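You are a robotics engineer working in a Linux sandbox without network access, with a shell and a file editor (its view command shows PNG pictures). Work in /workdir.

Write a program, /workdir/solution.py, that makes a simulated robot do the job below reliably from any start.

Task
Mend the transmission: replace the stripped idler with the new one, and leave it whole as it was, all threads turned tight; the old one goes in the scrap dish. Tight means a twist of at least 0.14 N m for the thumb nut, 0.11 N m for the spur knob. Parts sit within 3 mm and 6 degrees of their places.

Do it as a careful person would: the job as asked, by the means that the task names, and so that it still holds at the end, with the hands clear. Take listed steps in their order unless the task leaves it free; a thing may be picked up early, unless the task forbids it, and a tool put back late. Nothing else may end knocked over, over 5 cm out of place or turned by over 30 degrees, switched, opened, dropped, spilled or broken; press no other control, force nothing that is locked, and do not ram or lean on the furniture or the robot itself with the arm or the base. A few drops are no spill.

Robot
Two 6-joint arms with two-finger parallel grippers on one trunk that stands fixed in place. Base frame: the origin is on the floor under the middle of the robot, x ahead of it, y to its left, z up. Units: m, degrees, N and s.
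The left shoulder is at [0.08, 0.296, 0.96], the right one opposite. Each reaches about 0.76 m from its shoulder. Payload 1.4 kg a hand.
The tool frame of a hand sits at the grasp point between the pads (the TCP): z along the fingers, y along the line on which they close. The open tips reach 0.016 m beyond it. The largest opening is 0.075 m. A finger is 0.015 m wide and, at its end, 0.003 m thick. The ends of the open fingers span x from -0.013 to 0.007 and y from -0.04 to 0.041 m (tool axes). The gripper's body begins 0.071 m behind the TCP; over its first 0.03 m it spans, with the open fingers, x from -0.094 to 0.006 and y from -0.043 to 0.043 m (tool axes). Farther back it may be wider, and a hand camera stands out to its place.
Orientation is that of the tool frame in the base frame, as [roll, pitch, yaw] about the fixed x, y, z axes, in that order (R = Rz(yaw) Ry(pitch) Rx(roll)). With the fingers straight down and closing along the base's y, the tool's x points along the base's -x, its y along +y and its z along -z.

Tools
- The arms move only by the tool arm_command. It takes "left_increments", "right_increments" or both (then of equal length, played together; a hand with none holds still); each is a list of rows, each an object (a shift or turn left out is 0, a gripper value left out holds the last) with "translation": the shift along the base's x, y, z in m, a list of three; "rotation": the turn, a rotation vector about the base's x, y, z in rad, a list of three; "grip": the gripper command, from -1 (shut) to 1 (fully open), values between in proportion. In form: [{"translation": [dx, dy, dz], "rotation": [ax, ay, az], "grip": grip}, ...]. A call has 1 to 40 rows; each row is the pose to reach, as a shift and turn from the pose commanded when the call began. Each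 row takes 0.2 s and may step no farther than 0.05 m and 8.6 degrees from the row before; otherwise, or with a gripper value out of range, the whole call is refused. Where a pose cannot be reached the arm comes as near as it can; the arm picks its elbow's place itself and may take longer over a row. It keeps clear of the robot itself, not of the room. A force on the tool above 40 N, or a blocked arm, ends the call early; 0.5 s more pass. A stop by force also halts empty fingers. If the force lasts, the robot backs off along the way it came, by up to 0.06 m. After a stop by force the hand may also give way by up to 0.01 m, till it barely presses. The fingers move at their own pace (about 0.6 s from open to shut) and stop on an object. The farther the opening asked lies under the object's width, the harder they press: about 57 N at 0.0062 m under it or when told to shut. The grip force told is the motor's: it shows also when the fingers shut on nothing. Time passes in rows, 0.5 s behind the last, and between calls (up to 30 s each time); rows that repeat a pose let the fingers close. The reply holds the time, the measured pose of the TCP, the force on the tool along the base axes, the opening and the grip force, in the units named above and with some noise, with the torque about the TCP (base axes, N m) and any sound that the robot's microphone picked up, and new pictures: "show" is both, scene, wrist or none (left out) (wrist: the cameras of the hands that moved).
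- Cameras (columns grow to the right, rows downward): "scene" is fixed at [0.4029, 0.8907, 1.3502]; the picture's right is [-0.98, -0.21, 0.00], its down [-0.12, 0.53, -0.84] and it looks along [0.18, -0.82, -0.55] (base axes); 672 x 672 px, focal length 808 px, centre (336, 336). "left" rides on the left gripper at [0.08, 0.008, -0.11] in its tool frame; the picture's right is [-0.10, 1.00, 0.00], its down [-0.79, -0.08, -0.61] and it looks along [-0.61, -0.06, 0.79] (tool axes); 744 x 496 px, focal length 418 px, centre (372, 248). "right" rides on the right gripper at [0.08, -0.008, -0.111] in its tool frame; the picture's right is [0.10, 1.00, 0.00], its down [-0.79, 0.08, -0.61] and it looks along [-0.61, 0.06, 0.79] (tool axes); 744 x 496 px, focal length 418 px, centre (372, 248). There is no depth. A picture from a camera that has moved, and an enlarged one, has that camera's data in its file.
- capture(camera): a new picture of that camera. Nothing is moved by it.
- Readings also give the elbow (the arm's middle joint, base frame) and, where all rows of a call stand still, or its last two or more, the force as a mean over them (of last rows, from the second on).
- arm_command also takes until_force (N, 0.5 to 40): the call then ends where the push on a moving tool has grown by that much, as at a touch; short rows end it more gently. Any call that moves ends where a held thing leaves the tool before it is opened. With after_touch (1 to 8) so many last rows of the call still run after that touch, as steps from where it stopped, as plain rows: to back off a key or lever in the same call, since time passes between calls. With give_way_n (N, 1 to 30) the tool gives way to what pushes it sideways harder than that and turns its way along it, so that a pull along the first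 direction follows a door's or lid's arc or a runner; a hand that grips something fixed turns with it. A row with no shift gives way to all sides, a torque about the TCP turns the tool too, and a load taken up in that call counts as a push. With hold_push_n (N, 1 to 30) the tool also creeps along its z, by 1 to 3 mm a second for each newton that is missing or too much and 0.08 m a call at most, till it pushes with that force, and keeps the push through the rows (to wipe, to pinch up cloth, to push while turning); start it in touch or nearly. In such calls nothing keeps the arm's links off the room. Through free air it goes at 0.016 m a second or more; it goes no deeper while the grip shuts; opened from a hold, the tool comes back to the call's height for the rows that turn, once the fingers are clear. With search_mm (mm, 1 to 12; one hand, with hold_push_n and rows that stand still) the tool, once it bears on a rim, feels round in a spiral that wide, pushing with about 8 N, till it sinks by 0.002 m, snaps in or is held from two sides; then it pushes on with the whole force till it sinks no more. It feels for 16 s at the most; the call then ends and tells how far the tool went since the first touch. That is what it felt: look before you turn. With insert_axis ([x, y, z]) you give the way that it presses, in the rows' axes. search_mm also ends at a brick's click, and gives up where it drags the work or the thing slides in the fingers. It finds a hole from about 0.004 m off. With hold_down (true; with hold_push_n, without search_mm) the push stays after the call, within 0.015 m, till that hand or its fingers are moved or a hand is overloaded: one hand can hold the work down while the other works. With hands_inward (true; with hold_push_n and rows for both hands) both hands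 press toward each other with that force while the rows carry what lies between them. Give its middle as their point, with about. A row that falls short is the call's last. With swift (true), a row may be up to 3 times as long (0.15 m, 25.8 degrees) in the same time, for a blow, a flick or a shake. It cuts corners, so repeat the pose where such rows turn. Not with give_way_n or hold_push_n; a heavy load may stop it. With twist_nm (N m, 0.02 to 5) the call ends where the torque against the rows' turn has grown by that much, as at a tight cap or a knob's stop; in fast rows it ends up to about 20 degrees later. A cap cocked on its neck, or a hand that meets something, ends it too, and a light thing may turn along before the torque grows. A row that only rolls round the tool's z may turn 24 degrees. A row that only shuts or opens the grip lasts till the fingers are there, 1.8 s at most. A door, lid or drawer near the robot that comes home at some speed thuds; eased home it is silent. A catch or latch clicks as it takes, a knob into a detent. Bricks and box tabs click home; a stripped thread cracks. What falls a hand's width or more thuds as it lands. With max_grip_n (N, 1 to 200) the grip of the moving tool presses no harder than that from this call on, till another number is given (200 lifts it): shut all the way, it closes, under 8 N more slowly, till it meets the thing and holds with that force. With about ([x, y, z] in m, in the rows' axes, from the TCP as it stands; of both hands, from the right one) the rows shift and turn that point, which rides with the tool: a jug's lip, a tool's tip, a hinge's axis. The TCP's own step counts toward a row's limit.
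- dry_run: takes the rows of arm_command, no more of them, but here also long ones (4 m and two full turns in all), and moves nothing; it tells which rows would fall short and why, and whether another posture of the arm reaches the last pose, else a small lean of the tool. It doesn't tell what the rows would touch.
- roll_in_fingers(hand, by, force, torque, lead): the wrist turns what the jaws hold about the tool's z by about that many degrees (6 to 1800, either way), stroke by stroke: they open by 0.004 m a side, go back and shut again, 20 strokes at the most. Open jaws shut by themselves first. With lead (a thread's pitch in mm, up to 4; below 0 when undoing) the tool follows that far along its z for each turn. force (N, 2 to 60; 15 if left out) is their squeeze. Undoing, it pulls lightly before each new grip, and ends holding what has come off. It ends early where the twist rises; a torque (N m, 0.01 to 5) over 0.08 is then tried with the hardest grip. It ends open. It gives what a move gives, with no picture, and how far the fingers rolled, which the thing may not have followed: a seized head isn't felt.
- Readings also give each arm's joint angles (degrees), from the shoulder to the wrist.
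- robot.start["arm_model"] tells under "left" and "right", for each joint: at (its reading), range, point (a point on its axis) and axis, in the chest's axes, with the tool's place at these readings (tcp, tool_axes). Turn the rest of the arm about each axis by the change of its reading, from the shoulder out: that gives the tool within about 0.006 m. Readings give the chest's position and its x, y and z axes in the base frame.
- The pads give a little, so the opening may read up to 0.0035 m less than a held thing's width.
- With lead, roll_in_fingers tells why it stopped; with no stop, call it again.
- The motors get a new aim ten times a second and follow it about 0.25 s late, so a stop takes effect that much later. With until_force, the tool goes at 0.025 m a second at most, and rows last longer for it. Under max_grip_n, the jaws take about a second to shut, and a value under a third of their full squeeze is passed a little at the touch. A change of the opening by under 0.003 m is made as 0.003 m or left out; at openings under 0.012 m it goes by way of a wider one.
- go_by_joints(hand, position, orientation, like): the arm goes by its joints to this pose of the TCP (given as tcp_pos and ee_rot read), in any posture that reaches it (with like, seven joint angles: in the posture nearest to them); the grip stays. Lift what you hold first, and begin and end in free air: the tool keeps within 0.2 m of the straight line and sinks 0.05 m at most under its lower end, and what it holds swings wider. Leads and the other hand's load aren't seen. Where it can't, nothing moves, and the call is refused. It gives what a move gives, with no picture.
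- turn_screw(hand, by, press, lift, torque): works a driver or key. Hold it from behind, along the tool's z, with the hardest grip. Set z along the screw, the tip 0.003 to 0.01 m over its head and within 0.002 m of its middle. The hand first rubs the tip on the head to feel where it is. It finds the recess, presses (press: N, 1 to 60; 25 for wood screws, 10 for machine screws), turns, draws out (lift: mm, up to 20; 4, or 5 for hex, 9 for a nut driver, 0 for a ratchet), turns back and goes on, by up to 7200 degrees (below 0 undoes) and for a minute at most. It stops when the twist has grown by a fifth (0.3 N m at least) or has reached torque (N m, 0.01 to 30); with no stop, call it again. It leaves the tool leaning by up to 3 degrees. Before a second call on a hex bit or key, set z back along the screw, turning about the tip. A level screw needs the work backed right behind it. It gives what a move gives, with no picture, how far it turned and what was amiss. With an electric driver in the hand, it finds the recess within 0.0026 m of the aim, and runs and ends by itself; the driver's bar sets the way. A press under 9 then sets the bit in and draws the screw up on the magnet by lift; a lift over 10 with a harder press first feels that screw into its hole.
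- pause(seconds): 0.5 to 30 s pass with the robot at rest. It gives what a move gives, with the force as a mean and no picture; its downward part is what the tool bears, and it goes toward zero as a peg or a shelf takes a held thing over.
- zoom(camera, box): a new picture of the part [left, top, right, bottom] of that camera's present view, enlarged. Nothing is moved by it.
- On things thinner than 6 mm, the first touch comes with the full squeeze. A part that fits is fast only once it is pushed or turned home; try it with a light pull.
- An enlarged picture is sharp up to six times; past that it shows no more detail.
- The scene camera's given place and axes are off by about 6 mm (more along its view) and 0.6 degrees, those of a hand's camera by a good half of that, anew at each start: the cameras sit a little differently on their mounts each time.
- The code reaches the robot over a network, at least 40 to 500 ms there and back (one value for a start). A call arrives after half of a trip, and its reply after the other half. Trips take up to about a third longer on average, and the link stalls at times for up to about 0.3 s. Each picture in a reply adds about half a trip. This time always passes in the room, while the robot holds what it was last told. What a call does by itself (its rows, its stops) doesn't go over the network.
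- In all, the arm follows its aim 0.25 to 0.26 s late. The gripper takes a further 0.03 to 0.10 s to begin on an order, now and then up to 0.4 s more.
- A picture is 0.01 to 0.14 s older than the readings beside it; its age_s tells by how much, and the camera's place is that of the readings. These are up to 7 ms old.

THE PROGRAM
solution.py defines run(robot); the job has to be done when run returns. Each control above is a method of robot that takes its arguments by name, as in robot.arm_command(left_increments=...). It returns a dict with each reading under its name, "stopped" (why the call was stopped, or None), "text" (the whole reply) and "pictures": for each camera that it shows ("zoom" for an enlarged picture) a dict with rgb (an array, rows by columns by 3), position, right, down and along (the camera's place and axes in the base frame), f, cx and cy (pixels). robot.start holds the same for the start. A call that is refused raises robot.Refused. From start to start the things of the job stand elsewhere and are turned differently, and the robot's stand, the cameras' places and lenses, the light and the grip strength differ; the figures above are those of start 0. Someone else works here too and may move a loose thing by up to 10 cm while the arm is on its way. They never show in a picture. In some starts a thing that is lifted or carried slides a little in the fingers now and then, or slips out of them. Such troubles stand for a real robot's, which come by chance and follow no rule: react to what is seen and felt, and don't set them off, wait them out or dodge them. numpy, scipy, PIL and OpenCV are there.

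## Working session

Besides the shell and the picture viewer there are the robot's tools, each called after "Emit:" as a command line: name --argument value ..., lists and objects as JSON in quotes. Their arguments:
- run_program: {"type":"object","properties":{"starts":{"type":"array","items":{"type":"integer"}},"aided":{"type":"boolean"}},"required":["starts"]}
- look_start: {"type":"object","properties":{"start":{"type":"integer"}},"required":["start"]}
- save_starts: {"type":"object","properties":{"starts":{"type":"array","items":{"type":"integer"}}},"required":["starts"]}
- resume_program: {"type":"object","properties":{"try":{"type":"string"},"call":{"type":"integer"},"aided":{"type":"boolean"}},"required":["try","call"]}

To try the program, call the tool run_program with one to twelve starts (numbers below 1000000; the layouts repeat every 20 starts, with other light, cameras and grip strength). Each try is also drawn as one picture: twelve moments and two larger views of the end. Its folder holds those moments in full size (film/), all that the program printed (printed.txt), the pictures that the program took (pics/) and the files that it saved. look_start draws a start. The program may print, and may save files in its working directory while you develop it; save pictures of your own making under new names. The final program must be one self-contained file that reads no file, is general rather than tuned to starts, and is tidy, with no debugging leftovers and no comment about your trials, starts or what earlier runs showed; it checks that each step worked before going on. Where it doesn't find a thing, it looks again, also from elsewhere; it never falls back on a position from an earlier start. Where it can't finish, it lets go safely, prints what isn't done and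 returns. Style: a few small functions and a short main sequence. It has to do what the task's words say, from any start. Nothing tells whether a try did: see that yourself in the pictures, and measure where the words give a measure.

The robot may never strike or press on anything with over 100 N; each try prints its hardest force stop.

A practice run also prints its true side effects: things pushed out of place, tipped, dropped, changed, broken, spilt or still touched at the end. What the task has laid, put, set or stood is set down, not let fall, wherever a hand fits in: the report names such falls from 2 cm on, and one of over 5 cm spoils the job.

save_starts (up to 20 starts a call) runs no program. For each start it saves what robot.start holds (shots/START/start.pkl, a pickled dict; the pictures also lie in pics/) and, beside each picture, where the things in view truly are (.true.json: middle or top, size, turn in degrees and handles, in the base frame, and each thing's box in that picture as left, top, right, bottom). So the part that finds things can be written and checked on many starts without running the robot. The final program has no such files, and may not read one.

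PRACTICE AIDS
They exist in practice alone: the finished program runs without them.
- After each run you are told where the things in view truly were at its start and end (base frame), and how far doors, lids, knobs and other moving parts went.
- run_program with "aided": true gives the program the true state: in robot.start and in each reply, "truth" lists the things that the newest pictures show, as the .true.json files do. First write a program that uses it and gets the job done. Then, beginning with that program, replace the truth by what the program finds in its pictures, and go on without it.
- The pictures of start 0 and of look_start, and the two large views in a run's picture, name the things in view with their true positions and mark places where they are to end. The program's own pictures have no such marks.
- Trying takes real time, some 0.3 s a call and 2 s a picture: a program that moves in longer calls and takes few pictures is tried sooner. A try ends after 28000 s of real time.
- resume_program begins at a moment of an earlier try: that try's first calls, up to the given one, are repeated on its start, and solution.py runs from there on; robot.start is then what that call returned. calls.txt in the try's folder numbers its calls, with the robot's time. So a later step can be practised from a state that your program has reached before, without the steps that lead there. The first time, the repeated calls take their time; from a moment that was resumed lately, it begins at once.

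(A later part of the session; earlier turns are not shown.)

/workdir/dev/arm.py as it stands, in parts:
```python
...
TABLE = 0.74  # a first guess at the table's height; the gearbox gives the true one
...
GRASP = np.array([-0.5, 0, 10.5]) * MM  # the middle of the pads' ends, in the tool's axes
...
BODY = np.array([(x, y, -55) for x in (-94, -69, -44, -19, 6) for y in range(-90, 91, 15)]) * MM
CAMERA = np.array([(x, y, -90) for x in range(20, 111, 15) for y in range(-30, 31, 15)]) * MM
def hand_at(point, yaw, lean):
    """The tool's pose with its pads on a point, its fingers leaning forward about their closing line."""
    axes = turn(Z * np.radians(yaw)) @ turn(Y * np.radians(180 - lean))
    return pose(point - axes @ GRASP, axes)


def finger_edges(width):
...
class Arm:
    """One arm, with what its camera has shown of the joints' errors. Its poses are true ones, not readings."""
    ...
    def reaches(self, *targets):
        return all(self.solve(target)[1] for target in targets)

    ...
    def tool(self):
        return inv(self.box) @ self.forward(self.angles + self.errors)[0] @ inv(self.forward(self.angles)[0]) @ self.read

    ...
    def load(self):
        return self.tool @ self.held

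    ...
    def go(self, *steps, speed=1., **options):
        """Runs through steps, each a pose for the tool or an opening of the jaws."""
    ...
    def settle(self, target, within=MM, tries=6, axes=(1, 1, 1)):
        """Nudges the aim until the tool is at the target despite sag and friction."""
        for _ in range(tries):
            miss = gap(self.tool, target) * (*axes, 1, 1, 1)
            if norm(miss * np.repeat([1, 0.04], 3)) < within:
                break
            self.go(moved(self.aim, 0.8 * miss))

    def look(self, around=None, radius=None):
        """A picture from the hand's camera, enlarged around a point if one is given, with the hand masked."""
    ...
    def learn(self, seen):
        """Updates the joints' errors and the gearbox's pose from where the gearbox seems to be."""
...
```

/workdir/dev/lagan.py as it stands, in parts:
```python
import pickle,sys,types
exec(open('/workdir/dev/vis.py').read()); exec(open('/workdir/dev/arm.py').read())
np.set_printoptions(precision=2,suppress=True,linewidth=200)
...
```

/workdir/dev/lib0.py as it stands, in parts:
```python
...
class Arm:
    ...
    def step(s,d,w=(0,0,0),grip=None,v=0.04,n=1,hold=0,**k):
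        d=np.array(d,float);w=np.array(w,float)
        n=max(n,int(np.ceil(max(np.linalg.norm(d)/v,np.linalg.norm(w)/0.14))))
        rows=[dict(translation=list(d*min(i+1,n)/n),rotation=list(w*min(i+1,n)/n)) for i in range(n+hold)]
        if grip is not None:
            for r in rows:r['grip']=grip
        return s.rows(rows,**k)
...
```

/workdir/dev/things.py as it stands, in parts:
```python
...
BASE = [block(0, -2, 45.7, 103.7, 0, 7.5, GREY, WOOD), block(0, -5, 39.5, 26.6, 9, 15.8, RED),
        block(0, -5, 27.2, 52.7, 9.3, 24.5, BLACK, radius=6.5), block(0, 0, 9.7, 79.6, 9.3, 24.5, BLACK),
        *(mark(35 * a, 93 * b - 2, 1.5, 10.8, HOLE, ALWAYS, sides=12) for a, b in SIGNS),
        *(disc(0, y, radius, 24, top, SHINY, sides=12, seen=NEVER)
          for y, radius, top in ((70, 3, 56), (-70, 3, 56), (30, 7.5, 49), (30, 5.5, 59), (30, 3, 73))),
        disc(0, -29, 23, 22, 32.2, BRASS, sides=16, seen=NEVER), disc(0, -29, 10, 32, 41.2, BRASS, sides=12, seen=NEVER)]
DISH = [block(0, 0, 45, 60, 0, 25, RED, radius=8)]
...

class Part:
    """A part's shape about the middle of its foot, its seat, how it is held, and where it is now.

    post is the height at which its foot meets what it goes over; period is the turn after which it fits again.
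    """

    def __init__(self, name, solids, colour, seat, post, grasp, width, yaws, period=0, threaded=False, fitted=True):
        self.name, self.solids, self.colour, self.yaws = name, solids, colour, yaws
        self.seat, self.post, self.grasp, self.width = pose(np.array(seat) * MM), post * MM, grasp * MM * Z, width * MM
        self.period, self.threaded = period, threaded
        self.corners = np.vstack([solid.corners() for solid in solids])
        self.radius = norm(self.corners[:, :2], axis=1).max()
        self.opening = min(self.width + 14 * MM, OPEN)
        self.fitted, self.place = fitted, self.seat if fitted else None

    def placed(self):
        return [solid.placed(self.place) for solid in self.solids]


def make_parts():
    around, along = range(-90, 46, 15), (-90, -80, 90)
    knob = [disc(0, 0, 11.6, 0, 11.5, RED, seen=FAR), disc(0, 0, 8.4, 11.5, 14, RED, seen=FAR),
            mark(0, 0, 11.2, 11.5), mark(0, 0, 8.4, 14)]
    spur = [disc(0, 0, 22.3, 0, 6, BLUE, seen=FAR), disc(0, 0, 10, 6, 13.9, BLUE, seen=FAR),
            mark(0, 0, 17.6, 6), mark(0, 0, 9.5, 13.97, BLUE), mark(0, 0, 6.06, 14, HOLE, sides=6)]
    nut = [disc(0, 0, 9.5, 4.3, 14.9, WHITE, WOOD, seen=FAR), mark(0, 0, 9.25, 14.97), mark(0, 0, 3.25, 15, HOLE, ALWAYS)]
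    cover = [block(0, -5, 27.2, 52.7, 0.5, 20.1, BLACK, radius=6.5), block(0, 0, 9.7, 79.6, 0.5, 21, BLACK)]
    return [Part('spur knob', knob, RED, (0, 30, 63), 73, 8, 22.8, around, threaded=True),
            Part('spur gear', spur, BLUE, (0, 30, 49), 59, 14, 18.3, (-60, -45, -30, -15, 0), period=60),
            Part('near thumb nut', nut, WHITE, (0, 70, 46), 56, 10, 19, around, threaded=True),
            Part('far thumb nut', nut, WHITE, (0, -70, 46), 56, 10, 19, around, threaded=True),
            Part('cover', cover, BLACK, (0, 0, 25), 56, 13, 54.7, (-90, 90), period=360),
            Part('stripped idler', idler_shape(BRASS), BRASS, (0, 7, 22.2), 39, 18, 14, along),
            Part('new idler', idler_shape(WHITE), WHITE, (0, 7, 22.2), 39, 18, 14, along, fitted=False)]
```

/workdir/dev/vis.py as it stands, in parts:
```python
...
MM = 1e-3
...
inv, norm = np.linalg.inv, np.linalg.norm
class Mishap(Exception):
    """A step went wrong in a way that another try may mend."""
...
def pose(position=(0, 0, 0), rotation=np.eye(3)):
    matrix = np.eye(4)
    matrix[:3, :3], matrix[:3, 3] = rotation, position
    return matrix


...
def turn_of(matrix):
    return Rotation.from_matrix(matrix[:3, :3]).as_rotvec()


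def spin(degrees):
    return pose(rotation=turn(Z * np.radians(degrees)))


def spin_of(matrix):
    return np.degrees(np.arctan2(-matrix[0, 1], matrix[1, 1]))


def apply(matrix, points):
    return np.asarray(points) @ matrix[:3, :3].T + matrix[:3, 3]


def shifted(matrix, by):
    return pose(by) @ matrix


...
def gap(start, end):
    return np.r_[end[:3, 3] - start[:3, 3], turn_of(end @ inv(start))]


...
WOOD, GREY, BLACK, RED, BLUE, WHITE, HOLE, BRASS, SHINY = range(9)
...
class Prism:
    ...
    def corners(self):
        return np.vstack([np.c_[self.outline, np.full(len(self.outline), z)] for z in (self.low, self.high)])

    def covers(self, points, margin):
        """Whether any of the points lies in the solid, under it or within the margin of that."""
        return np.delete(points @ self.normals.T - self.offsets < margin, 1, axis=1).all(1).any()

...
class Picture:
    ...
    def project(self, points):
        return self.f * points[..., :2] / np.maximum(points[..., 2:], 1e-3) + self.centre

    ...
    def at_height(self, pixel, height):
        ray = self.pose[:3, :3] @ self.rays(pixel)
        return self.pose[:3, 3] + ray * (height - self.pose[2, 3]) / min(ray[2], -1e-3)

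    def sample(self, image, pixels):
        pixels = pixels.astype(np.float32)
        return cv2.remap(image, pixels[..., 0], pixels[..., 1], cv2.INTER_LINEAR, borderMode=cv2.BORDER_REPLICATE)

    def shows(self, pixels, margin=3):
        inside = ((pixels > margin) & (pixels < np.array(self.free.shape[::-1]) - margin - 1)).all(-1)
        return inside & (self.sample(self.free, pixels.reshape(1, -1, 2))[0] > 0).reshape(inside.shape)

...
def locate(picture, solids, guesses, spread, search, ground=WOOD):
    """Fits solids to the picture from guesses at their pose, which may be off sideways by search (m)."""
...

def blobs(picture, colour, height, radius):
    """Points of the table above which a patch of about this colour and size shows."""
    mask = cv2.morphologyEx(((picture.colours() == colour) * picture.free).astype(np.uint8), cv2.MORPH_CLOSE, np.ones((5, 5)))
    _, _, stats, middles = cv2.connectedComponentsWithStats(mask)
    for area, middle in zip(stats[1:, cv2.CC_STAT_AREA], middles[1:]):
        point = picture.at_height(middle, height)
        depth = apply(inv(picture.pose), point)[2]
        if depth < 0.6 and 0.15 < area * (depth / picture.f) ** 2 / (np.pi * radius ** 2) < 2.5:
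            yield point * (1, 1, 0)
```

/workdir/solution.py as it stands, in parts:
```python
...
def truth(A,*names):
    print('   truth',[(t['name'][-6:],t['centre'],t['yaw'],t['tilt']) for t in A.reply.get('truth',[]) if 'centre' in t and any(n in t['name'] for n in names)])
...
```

View /tmp/m1.png

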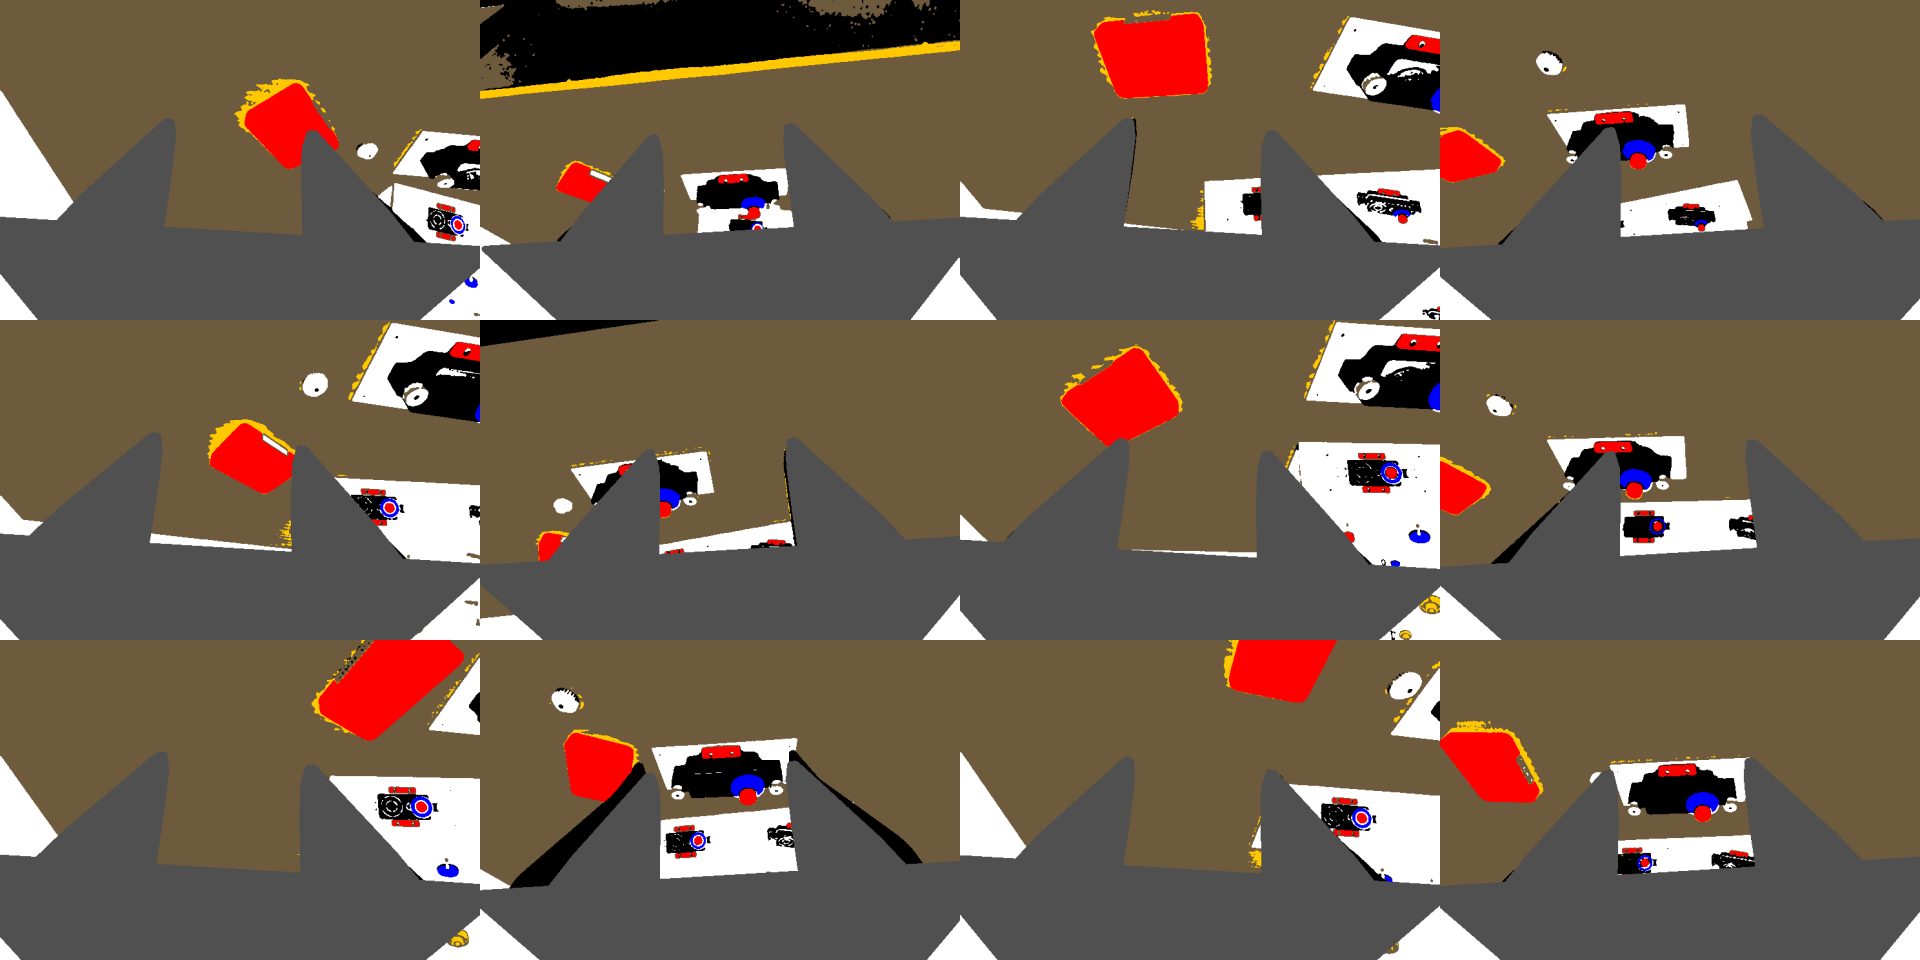

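```bash
cd /workdir; python3 - <<'EOF'
import re
s=open('dev/vis.py').read()
i=s.index('def blobs(')
s=s[:i]+'''def blobs(picture, colour, height, radius, on_wood=True):
    """Points of the table above which a patch of about this colour and size shows."""
    colours, seen, kernel = picture.colours(), picture.free > 0, np.ones((5, 5))
    mask = cv2.morphologyEx(((colours == colour) & seen).astype(np.uint8), cv2.MORPH_CLOSE, kernel)
    count, labels, stats, middles = cv2.connectedComponentsWithStats(mask)
    for label in range(1, count):
        point = picture.at_height(middles[label], height)
        depth = apply(inv(picture.pose), point)[2]
        if depth < 0.6 and 0.1 < stats[label, cv2.CC_STAT_AREA] * (depth / picture.f / radius) ** 2 / np.pi < 2.5:
            ring = (cv2.dilate((labels == label).astype(np.uint8), kernel, iterations=3) > mask) & seen
            if not on_wood or 2 * np.isin(colours[ring], (WOOD, BRASS)).sum() > ring.sum():
                yield point * (1, 1, 0)
'''
open('dev/vis.py','w').write(s)
s=open('dev/things.py').read()
a=s.index('class Part:'); b=s.index('def make_parts')
s=s[:a]+'''class Thing:
    """A shape about the middle of its foot, the turn after which it is the same again, and where it was last."""

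    def __init__(self, name, solids, colour, period=0):
        self.name, self.solids, self.colour, self.period = name, solids, colour, period
        self.corners = np.vstack([solid.corners() for solid in solids])
        self.radius, self.height = norm(self.corners[:, :2], axis=1).max(), self.corners[:, 2].max()
        self.fitted, self.place = False, None

    def placed(self):
        return [solid.placed(self.place) for solid in self.solids]

    def spins(self, place):
        return [place @ spin(angle) for angle in range(0, self.period or 1, 12)]


class Part(Thing):
    """A part with its seat, the height at which its foot meets the post there, and how it is held."""

    def __init__(self, name, solids, colour, seat, post, grasp, width, yaws, period=0, threaded=False, fitted=True):
        super().__init__(name, solids, colour, period)
        self.seat, self.post, self.yaws, self.threaded = pose(np.array(seat) * MM), post * MM, yaws, threaded
        self.grasp, self.width, self.opening = grasp * MM * Z, width * MM, min((width + 14) * MM, 75 * MM)
        self.fitted, self.place = fitted, self.seat if fitted else None


'''+s[b:]
open('dev/things.py','w').write(s)
EOF
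cat > dev/job.py <<'EOF'


# ---------------------------------------------------------------- the bench: getting about and finding things

CARRY = 0.105  # the pads' height at which a held part clears the gearbox
LEANS = (20, 25, 15, 30, 10, 35)
CELL = 5 * MM
GRID = np.stack(np.meshgrid(np.arange(-0.3, 0.2, CELL), np.arange(-0.4, 0.4, CELL), [0.], indexing='ij'), -1)[:, :, 0]
STATIONS = [np.array([x, y, TABLE]) for x in (0.44, 0.3, 0.58) for y in (0.15, -0.08, 0.36, -0.3)]  # base frame
SIGHT_LINE = np.array([0, -0.28, 1])  # the camera's ray through the part of its picture that the fingers leave free


class Bench:
    def __init__(self, robot):
        self.left, self.right = self.arms = Arm(robot, 'left'), Arm(robot, 'right')
        self.active = self.right
        self.parts, self.dish = make_parts(), Thing('scrap dish', DISH, RED, period=180)
        self.bare = np.zeros(GRID.shape[:2], bool)

    def gearbox(self):
        return BASE + [solid for part in self.parts if part.fitted for solid in part.placed()]

    def loose(self, but=None):
        apart = (but, self.left.part, self.right.part)
        return [thing for thing in (*self.parts, self.dish)
                if thing.place is not None and not thing.fitted and thing not in apart]

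    def holder(self, part):
        return next((arm for arm in self.arms if arm.part is part), None)


def raised(hand, height=CARRY):
    return shifted(hand, Z * max(0, height - apply(hand, GRASP)[2]))


def travel(arm, target, *first):
    arm.go(raised(arm.aim), *first, raised(target), target)


def rest(arm):
    travel(arm, inv(arm.box) @ hand_at(np.array([0.24, 0.42 if arm.side == 'left' else -0.4, TABLE + 0.2]), 0, 12))


def use(bench, arm):
    """Takes the other arm out of the way. An arm that is new at the work first looks at the gearbox."""
    if bench.active is not arm:
        rest(bench.active)
        bench.active = arm
    if not arm.knows_box and bench.left.knows_box:
        arm.box, arm.doubt[6:, 6:] = bench.left.box, bench.left.doubt[6:, 6:]
        arm.aim = arm.tool
        for distance in (0.45, 0.4, 0.33):
            view = viewpoint(arm, np.array([0, -0.04, 0]), distance)
            if view is not None:
                travel(arm, view)
                sight(bench, arm, rough=True)
    return arm


def viewpoint(arm, point, distance):
    """A pose from which the arm's camera sees a point of the table, or None."""
    way = point - apply(inv(arm.box), arm.points[0])
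    bearing = np.degrees(np.arctan2(way[1], way[0]))
    for lean in (12, 20, 30):
        for yaw in (0.7 * bearing, bearing, 0):
            hand = hand_at(np.zeros(3), yaw, lean)
            hand = shifted(hand, point - apply(hand @ arm.lens, distance * SIGHT_LINE / norm(SIGHT_LINE)))
            if apply(hand, GRASP)[2] >= CARRY and arm.reaches(hand):
                return hand
    return None


def hide(picture, points):
    picture.hide(apply(inv(picture.pose), points))


def sight(bench, arm, rough=False):
    """Takes a picture. Where it shows the gearbox, the arm learns from it where its hand truly is."""
    picture = arm.look()
    if arm.part:
        hide(picture, apply(arm.load, arm.part.corners))
    if picture.shows(picture.project(apply(inv(picture.pose), BASE[2].corners()))).mean() > 0.2:
        spread, search = ((0.02, 0.06), 0.04) if rough else ((4 * MM, 0.015), 8 * MM)
        seen, share = locate(picture, bench.gearbox(), [np.eye(4)], spread, search)
        if share > 0.6:
            arm.learn(seen)
            picture.pose = arm.tool @ arm.lens
    return picture


def scan(bench, arm):
    """Takes a picture and notes where it shows bare table."""
    picture = sight(bench, arm)
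    pixels = picture.project(apply(inv(picture.pose), GRID))
    steep = norm((GRID - picture.pose[:3, 3])[..., :2], axis=-1) < 1.8 * picture.pose[2, 3]
    wood = cv2.medianBlur((picture.colours() == WOOD).astype(np.uint8), 5)
    bench.bare = np.where(picture.shows(pixels) & steep, picture.sample(wood, pixels) > 0, bench.bare)
    return picture


def find_gearbox(bench):
    arm, spur = use(bench, bench.left), bench.parts[1]
    for station in STATIONS:
        view = viewpoint(arm, apply(inv(arm.box), station), 0.36)
        if view is None:
            continue
        travel(arm, view)
        picture = arm.look()
        for point in blobs(picture, spur.colour, spur.seat[2, 3], spur.radius, on_wood=False):
            guesses = [pose(point) @ spin(yaw) @ pose(-spur.seat[:3, 3] * (1, 1, 0)) for yaw in range(0, 360, 15)]
            seen, share = locate(picture, bench.gearbox(), guesses, (0.01, 0.05), 0.015)
            if share > 0.7:
                level = pose(seen[:3, 3] * (1, 1, 0)) @ spin(spin_of(seen))
                arm.box, arm.aim = arm.box @ level, inv(level) @ arm.aim
                arm.learn(inv(level) @ seen)
                return
    raise Mishap('the gearbox was not found')


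def survey(bench):
    """Looks at the gearbox and at the table about it from several sides."""
    arm = use(bench, bench.left)
    for x, y, z, yaw in ((-0.12, 0.2, 0.19, -20), (-0.2, 0.02, 0.19, 0), (-0.05, 0, 0.11, -20), (0, 0.03, 0.11, -70)):
        for lean in (12, 20, 25, 30):
            if arm.reaches(hand_at(np.array([x, y, z]), yaw, lean)):
                travel(arm, hand_at(np.array([x, y, z]), yaw, lean))
                scan(bench, arm)
                break


def spot(bench, picture, thing):
    """Notes where the picture shows a loose thing, and tells whether it does."""
    hide(picture, np.vstack([solid.corners() for solid in BASE[:1]]))
    hide(picture, np.vstack([solid.corners() for solid in bench.gearbox()[2:]]))
    for other in bench.loose(but=thing):
        if other.colour == thing.colour and other.radius < 0.03:
            hide(picture, apply(other.place, other.corners))
    fits = [locate(picture, thing.solids, thing.spins(pose(point)), (6 * MM, 0.04), 0.6 * thing.radius)
            for point in blobs(picture, thing.colour, 0.7 * thing.height, thing.radius)]
    place, share = max(fits, key=lambda found: found[1], default=(None, 0))
    if share > 0.62:
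        top = picture.project(apply(inv(picture.pose) @ place, thing.height * Z))
        thing.place = pose(picture.at_height(top, thing.height) * (1, 1, 0)) @ spin(spin_of(place))
    return share > 0.62


def search(bench, thing):
    """Looks for a loose thing where it was last, then from station to station."""
    last = np.array([-0.05, -0.15, 0]) if thing.place is None else thing.place[:3, 3] * (1, 1, 0)
    stations = [apply(inv(bench.left.box), station) * (1, 1, 0) for station in STATIONS]
    for point in sorted([last, *stations], key=lambda point: norm(point - last)):
        for arm in sorted(bench.arms, key=lambda arm: arm is not bench.active):
            if arm.knows_box or use(bench, arm):
                view = viewpoint(arm, point, 0.33)
            if view is not None:
                travel(use(bench, arm), view)
                if spot(bench, scan(bench, arm), thing):
                    say('found', thing.name, thing.place[:3, 3] * 1e3, spin_of(thing.place), err(bench, thing))  # dev
                    return
                break
    raise Mishap(f'the {thing.name} was not found')


# ---------------------------------------------------------------- choosing how to hold

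def is_clear(bench, arm, hand, part):
    """Whether the open hand and its camera's view of the pads stay clear of all else."""
    outline = np.vstack([finger_edges(part.opening)[::4, :3], BODY, CAMERA, np.linspace(GRASP, arm.lens[:3, 3], 30)[4:]])
    points = apply(hand, outline)
    solids = bench.gearbox() + [solid for thing in bench.loose(but=part) for solid in thing.placed()]
    return not any(solid.covers(points, 5 * MM) for solid in solids)


def stance(bench, arm, lean, part, point, yaws=None):
    """A pose in which the arm can hold the part with its foot on this point, or None."""
    way = point - apply(inv(bench.left.box), arm.points[0])
    bearing = np.degrees(np.arctan2(way[1], way[0]))
    for yaw in sorted(yaws or range(-120, 121, 15), key=lambda yaw: abs(yaw - 0.7 * bearing)):
        hand = hand_at(point + part.grasp, yaw, lean)
        if abs(yaw - bearing) < 115 and is_clear(bench, arm, hand, part) and arm.reaches(hand, raised(hand)):
            return hand
    return None


def grip_yaws(part):
    """The yaws from which a loose part can be gripped; None if any will do."""
    if part.period == 360:
        return [(spin_of(part.place) + side + 180) % 360 - 180 for side in (-90, 90)]
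    return None


def seat_yaws(arm, lean, part):
    hands = [hand_at(apply(part.seat, part.grasp), yaw, lean) for yaw in part.yaws]
    return [yaw for yaw, hand in zip(part.yaws, hands) if arm.reaches(hand, raised(hand))]


def fitters(bench, part):
    """The ways (arm, lean) to work on the part at its seat, the best first."""
    counts = {lean: len(seat_yaws(bench.left, lean, part)) for lean in LEANS}
    leans = [lean for lean in LEANS if counts[lean] >= (5 if part.threaded else 1)]
    if part.threaded:
        leans.sort(key=lambda lean: -min(counts[lean], 8))
    return [(bench.left, lean) for lean in leans]


def parking(bench, arm, part, takers):
    """A pose in which to set the held part on bare table, where one of the takers can reach it."""
    room = cv2.distanceTransform(np.pad(bench.bare, 1).astype(np.uint8), cv2.DIST_L2, 5)[1:-1, 1:-1] * CELL
    for thing in bench.loose():
        room = np.minimum(room, norm(GRID - thing.place[:3, 3], axis=-1) - thing.radius)
    points = GRID[::3, ::3][room[::3, ::3] > part.radius + 25 * MM]
    for point in sorted(points, key=lambda point: norm(point - (-0.1, 0.05, 0))):
        hand = stance(bench, arm, arm.lean, part, point)
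        if hand is not None and any(stance(bench, *taker, part, point) is not None for taker in takers[:4]):
            return pose(point), spin_of(hand)
    raise Mishap(f'no room was found for the {part.name}')


# ---------------------------------------------------------------- picking up and setting down

SHUT = 0.


def inspect(arm, part, guess, spread, search, ground=WOOD):
    """The pose of a part near the fingers, from an enlarged picture, or None."""
    picture = arm.look(apply(guess, 0.7 * part.height * Z), part.radius + search + 4 * MM)
    place, share = locate(picture, part.solids, part.spins(guess) if part.period == 60 else [guess], spread, search, ground)
    return place if share > 0.45 else None


def grip(arm, part, place):
    """Shuts the fingers on a part that stands at this place."""
    arm.go(SHUT, max_grip_n=50)
    say('grip', part.name, arm=arm)  # dev
    if abs(arm.width - part.width) > 2.5 * MM:
        raise Mishap(f'the fingers missed the {part.name}')
    held = inv(arm.tool) @ place
    arm.part, arm.held = part, shifted(held, -Y * apply(held, part.grasp)[1])


def check_grip(arm):
    """Looks how the part now sits in the fingers."""
    place = inspect(arm, arm.part, arm.load, (2 * MM, 0.05), 3 * MM, GREY)
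    if place is None:
        raise Mishap(f'the {arm.part.name} does not sit well in the fingers')
    say('in hand', arm.part.name, gap(arm.load, place) * [1e3, 1e3, 1e3, 57.3, 57.3, 57.3], err(arm, arm.part, place))  # dev
    arm.held = inv(arm.tool) @ place


def release(arm):
    part, arm.part = arm.part, None
    arm.go(part.opening)
    arm.go(shifted(arm.aim, 0.03 * Z))


def carrying(arm, place, yaw, period=0):
    """The tool's pose, at about this yaw, that has the held part at a place, but for a turn by its period."""
    angle = yaw - spin_of(place @ inv(arm.held))
    angle = (angle + 180) % 360 - 180
    return place @ spin(round(angle / period) * period if period else angle) @ inv(arm.held)


def pick(bench, arm, lean, part):
    hand = stance(bench, use(bench, arm), lean, part, part.place[:3, 3], grip_yaws(part))
    if hand is None:
        raise Mishap(f'the {part.name} cannot be gripped')
    arm.lean = lean
    travel(arm, shifted(hand, 0.03 * Z), part.opening)
    place = inspect(arm, part, part.place, (4 * MM, 0.02), 8 * MM)
    if place is None:
        return search(bench, part)
    say('seen', part.name, gap(part.place, place) * [1e3, 1e3, 1e3, 57.3, 57.3, 57.3], err(arm, part, place))  # dev
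    yaw = spin_of(hand) + ((spin_of(place) - spin_of(part.place) + 180) % 360 - 180 if part.period == 360 else 0)
    place = pose(place[:3, 3]) @ spin(spin_of(place))
    hand = hand_at(apply(place, part.grasp), yaw, lean)
    arm.go(shifted(hand, 0.012 * Z))
    arm.settle(shifted(hand, 0.012 * Z), 1.5 * MM)
    arm.go(shifted(arm.aim, -0.012 * Z))
    arm.settle(hand)
    grip(arm, part, place)
    arm.go(shifted(arm.aim, 0.03 * Z))


def set_down(arm, place, yaw):
    """Sets the held part on the surface under this place and lets go."""
    part = arm.part
    travel(arm, shifted(carrying(arm, place, yaw), 0.025 * Z))
    check_grip(arm)
    hand = carrying(arm, place, yaw)
    arm.go(shifted(hand, 4 * MM * Z))
    arm.settle(shifted(hand, 4 * MM * Z), 1.5 * MM)
    arm.go(shifted(arm.aim, -0.01 * Z), speed=0.1)
    say('down', part.name, arm.load[:3, 3] * 1e3, arm=arm)  # dev
    part.place = pose(np.r_[arm.load[:2, 3], place[2, 3]]) @ spin(spin_of(arm.load))
    release(arm)


def park(bench, part, takers):
    arm = use(bench, bench.holder(part))
    set_down(arm, *parking(bench, arm, part, takers))


# ---------------------------------------------------------------- taking off

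PITCH = 1 * MM


def arc(point, start, end, lean):
    return [hand_at(point, yaw, lean) for yaw in np.linspace(start, end, int(abs(end - start) / 8) + 2)[1:]]


def comes_off(arm):
    """Pulls on the gripped part, and tells whether it follows. If not, the pull is taken back."""
    aim, height = arm.aim, arm.tool[2, 3]
    for pull, rise in ((0.014, 0.0035), (0.026, 0.012)):
        arm.go(shifted(aim, pull * Z))
        say('pull', (arm.tool[2, 3] - height) * 1e3, arm=arm)  # dev
        if arm.tool[2, 3] - height < rise:
            arm.aim = aim
            return False
    return True


def swing_back(arm, part, point, start, end):
    """Opens the fingers, turns them back about the part and centres them on it again."""
    arm.go(arm.aim, arm.aim, part.opening, *arc(point, start, end, arm.lean))
    arm.settle(hand_at(point, end, arm.lean), 1.5 * MM, tries=3)


def unscrew(arm, part, first, last):
    for _ in range(int(12 * 360 / (last - first))):
        point = apply(part.place, part.grasp)
        arm.go(*arc(point, first, last, arm.lean))
        part.place = shifted(part.place, Z * PITCH * (last - first) / 360)
        if comes_off(arm):
            return
        arm.part = None
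        swing_back(arm, part, apply(part.place, part.grasp), last, first)
        grip(arm, part, part.place)
    raise Mishap(f'the {part.name} does not come off')


def take_off(bench, part):
    arm, arm.lean = fitters(bench, part)[0]
    yaws = seat_yaws(use(bench, arm), arm.lean, part)
    hand = hand_at(apply(part.place, part.grasp), yaws[0], arm.lean)
    say('take off', part.name, arm.lean, yaws)  # dev
    travel(arm, shifted(hand, 0.025 * Z), part.opening)
    sight(bench, arm)
    arm.go(shifted(hand, 0.012 * Z))
    arm.settle(shifted(hand, 0.012 * Z), 1.5 * MM)
    arm.go(shifted(arm.aim, -0.012 * Z))
    sight(bench, arm)
    inspect(arm, part, part.place, (2 * MM, 0.02), 2 * MM, GREY)  # dev
    arm.settle(hand)
    grip(arm, part, part.place)
    if part.threaded:
        unscrew(arm, part, yaws[0], yaws[-1])
    part.fitted = False
    arm.go(raised(arm.aim), speed=0.15)


def fetch(bench, part, takers):
    """Gets the part into the hand of one of the takers (arm, lean), by way of the table if need be."""
    anyone = [(arm, lean) for arm in bench.arms for lean in LEANS]
    for _ in range(6):
        arm = bench.holder(part)
        if arm and (arm, arm.lean) in takers:
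            checkpoint(bench, 'holding ' + part.name)  # dev
            return use(bench, arm)
        if arm:
            park(bench, part, takers)
        elif part.fitted:
            take_off(bench, part)
        else:
            point, yaws = part.place[:3, 3], grip_yaws(part)
            able = (taker for taker in takers + anyone if stance(bench, *taker, part, point, yaws) is not None)
            pick(bench, *next(able, anyone[0]), part)
    raise Mishap(f'the {part.name} could not be picked up')


def lay_aside(bench, part):
    takers = fitters(bench, part)
    fetch(bench, part, takers)
    park(bench, part, takers)


def scrap(bench, part):
    dish, bench.dish.fitted = bench.dish, False
    search(bench, dish)
    floor = dish.place[:3, 3] + 4 * MM * Z

    def reach(arm, lean):
        hands = (hand_at(floor + part.grasp, yaw, lean) for yaw in sorted(range(-90, 91, 15), key=abs))
        return next((hand for hand in hands if arm.reaches(hand, raised(hand))), None)
    arm = fetch(bench, part, [(arm, lean) for lean in LEANS for arm in bench.arms if reach(arm, lean) is not None])
    set_down(arm, pose(floor), spin_of(reach(arm, arm.lean)))
EOF
cat > dev/main0.py <<'EOF'


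def hold(bench, part):
    fetch(bench, part, fitters(bench, part))


def plan(bench):
    knob, spur, near, far, cover, old, new = bench.parts
    return [(find_gearbox,), (survey,), (search, new), (search, bench.dish),
            *((lay_aside, part) for part in (knob, spur, near, far, cover)), (scrap, old), (hold, new)]


def run(robot):
    bench = Bench(robot)
    for k, (step, *things) in enumerate(plan(bench)):
        if skip(bench, k): continue  # dev
        step(bench, *things)
EOF
cat > dev/trace.py <<'EOF'


# ---- development aids
import pickle, base64, zlib, time
np.set_printoptions(precision=1,suppress=True,linewidth=200)
TR=[]; NCALL=[0]; STEP=[0]; SPY=[None]; RESUME=None
def trace(kind,**k):
    p=k.pop('picture'); k['png']=cv2.imencode('.png',p.rgb[...,::-1])[1]; k['free']=cv2.imencode('.png',p.free)[1]; k['cam']=(p.f,p.centre,p.pose)
    k['solids']=[dict(s.__dict__) for s in k['solids']]
    k['kind']=kind;k['call']=NCALL[0];k['step']=STEP[0];TR.append(k)
    g=min(k['guesses'],key=lambda g:norm(turn_of(p.pose@k['view']@inv(g)))); c=k['pivot']
    print(f"[{NCALL[0]}] #{len(TR)-1} n{len(k['solids'])} f{p.f:.0f} share {k['share']:.2f} d",(apply(p.pose@k['view'],c)-apply(g,c))*1e3,np.degrees(turn_of(p.pose@k['view']@inv(g))))
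class Spy:
    def __init__(s,r): s.r=r; s.start=r.start; s.Refused=r.Refused; s.log=[]; s.truth={}; s.marks=[]; s.see(r.start)
    def see(s,o):
        if o.get('truth'): s.last=o['truth']
        for t in o.get('truth') or []:
            if 'cover' in t['name'] and 'origin' not in s.truth: s.truth['origin']=np.array([*t['centre'][:2],0.74])
    def __getattr__(s,n):
        f=getattr(s.r,n)
        def g(**k):
            o=f(**k); NCALL[0]+=1; s.see(o)
            s.log.append((NCALL[0],n,k,{a:b for a,b in o.items() if a not in('pictures',)}))
            if o.get('stopped'): print(f'[{NCALL[0]}] STOPPED',o['stopped'])
            for l in o['text'].split('\n'):
                if n not in ('zoom','capture') and not l.startswith(('t:','left','right','chest')): print(f'[{NCALL[0]}] text:',l[:300])
            return o
        return g
def say(*a,arm=None):
    a=[round(float(x),1) if isinstance(x,(float,np.floating)) else x for x in a]
    if arm is not None:
        r=arm.reply; c=gap(arm.aim,arm.tool); s=arm.side
        a+=[f'| {s[0]} t{r["t"]:.0f} pads',apply(arm.tool,GRASP)*1e3,'lag',c[:3]*1e3,f'{np.degrees(c[5]):.1f} F',np.array(r[s+'_wrist_force']),f'Tz {arm.twist:.2f} w {arm.width*1e3:.1f} sq {r[s+"_grasp_force"]}']
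    print(f'[{NCALL[0]}]',*a)
def err(_,thing,place=None):
    s=SPY[0]; place=thing.place if place is None else place
    if 'origin' not in s.truth: return ''
    key={'new idler':'idler','cover':'transmission cover'}.get(thing.name,'thumb nut' if 'nut' in thing.name else thing.name)
    c=apply(place,thing.height/2*Z)
    ts=sorted([t for t in s.last if t['name']==key],key=lambda t:norm(t['centre']-s.truth['origin']-c))
    if not ts: return 'no truth'
    return f"err {(c-(ts[0]['centre']-s.truth['origin']))*1e3} yaw {ts[0]['yaw']} tilt {ts[0]['tilt']}"
def truths(*names):
    s=SPY[0]
    if 'origin' in s.truth: print('   truth',*[f"{t['name']} {(t['centre']-s.truth['origin'])*1e3} {t['yaw']} {t['tilt']};" for t in s.last if 'centre' in t and any(n in t['name'] for n in names)])
def checkpoint(bench,name):
    s=SPY[0]; things=[*bench.parts,bench.dish]
    arms=[{**{k:v for k,v in vars(a).items() if k not in('robot','part','reply')},'part':a.part and things.index(a.part),'reply':{k:v for k,v in a.reply.items() if k not in('pictures','arm_model')}} for a in bench.arms]
    state=dict(arms=arms,things=[{k:v for k,v in vars(t).items() if k in('fitted','place','seat')} for t in things],bare=bench.bare,active=bench.arms.index(bench.active),step=STEP[0],call=NCALL[0],truth=s.truth)
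    s.marks.append((name,NCALL[0],STEP[0],pickle.dumps(state))); print(f'[{NCALL[0]}] == {name}')
def skip(bench,k):
    if RESUME and k<RESUME['step']: return True
    STEP[0]=k; checkpoint(bench,f'step {k}'); return False
_run,_Bench=run,Bench
def Bench(robot):
    if not RESUME: return _Bench(robot)
    b=_Bench.__new__(_Bench); b.parts,b.dish=make_parts(),Thing('scrap dish',DISH,RED,period=180); things=[*b.parts,b.dish]
    for t,d in zip(things,RESUME['things']): vars(t).update(d)
    b.arms=[]
    for d in RESUME['arms']:
        a=Arm.__new__(Arm); vars(a).update(d); a.robot=robot; a.part=None if d['part'] is None else things[d['part']]; b.arms.append(a)
    b.left,b.right=b.arms; b.bare=RESUME['bare']; b.active=b.arms[RESUME['active']]; NCALL[0]=RESUME['call']; robot.truth=RESUME['truth']; robot.last=[]
    return b
def run(robot):
    s=SPY[0]=Spy(robot)
    try: _run(s)
    finally: pickle.dump((TR,s.log,s.marks),open('trace.pkl','wb'))
EOF
cat > mk.py <<'EOF'
"""mk.py main.py [run call]: builds solution.py for development; mk.py final: the tidy one"""
import sys,pickle,glob,base64,zlib,py_compile
R=lambda f:open(f'/workdir/dev/{f}').read()
main=sys.argv[1]
body=''.join(R(f) for f in ('vis.py','things.py','arm.py','job.py'))
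if main=='final':
    s=''.join(l for l in (body+R('main.py')).splitlines(True) if not l.rstrip().endswith('# dev'))
else:
    s=body+''.join(R(f) for f in main.split(','))+R('trace.py')
    if len(sys.argv)>2:
        marks=pickle.load(open(glob.glob(f'/workdir/runs/{sys.argv[2]}*/trace.pkl')[0],'rb'))[2]
        m=[m for m in marks if m[1]==int(sys.argv[3])][-1]; print(m[:3])
        s+=f'RESUME=pickle.loads(zlib.decompress(base64.b64decode({base64.b64encode(zlib.compress(m[3]))!r})))\n'
open('/workdir/solution.py','w').write(s); py_compile.compile('/workdir/solution.py',doraise=True)
EOF
python3 mk.py main0.py; python3 -m pyflakes solution.py 2>&1 | head
```

```text
python3.13: No module named pyflakes
```

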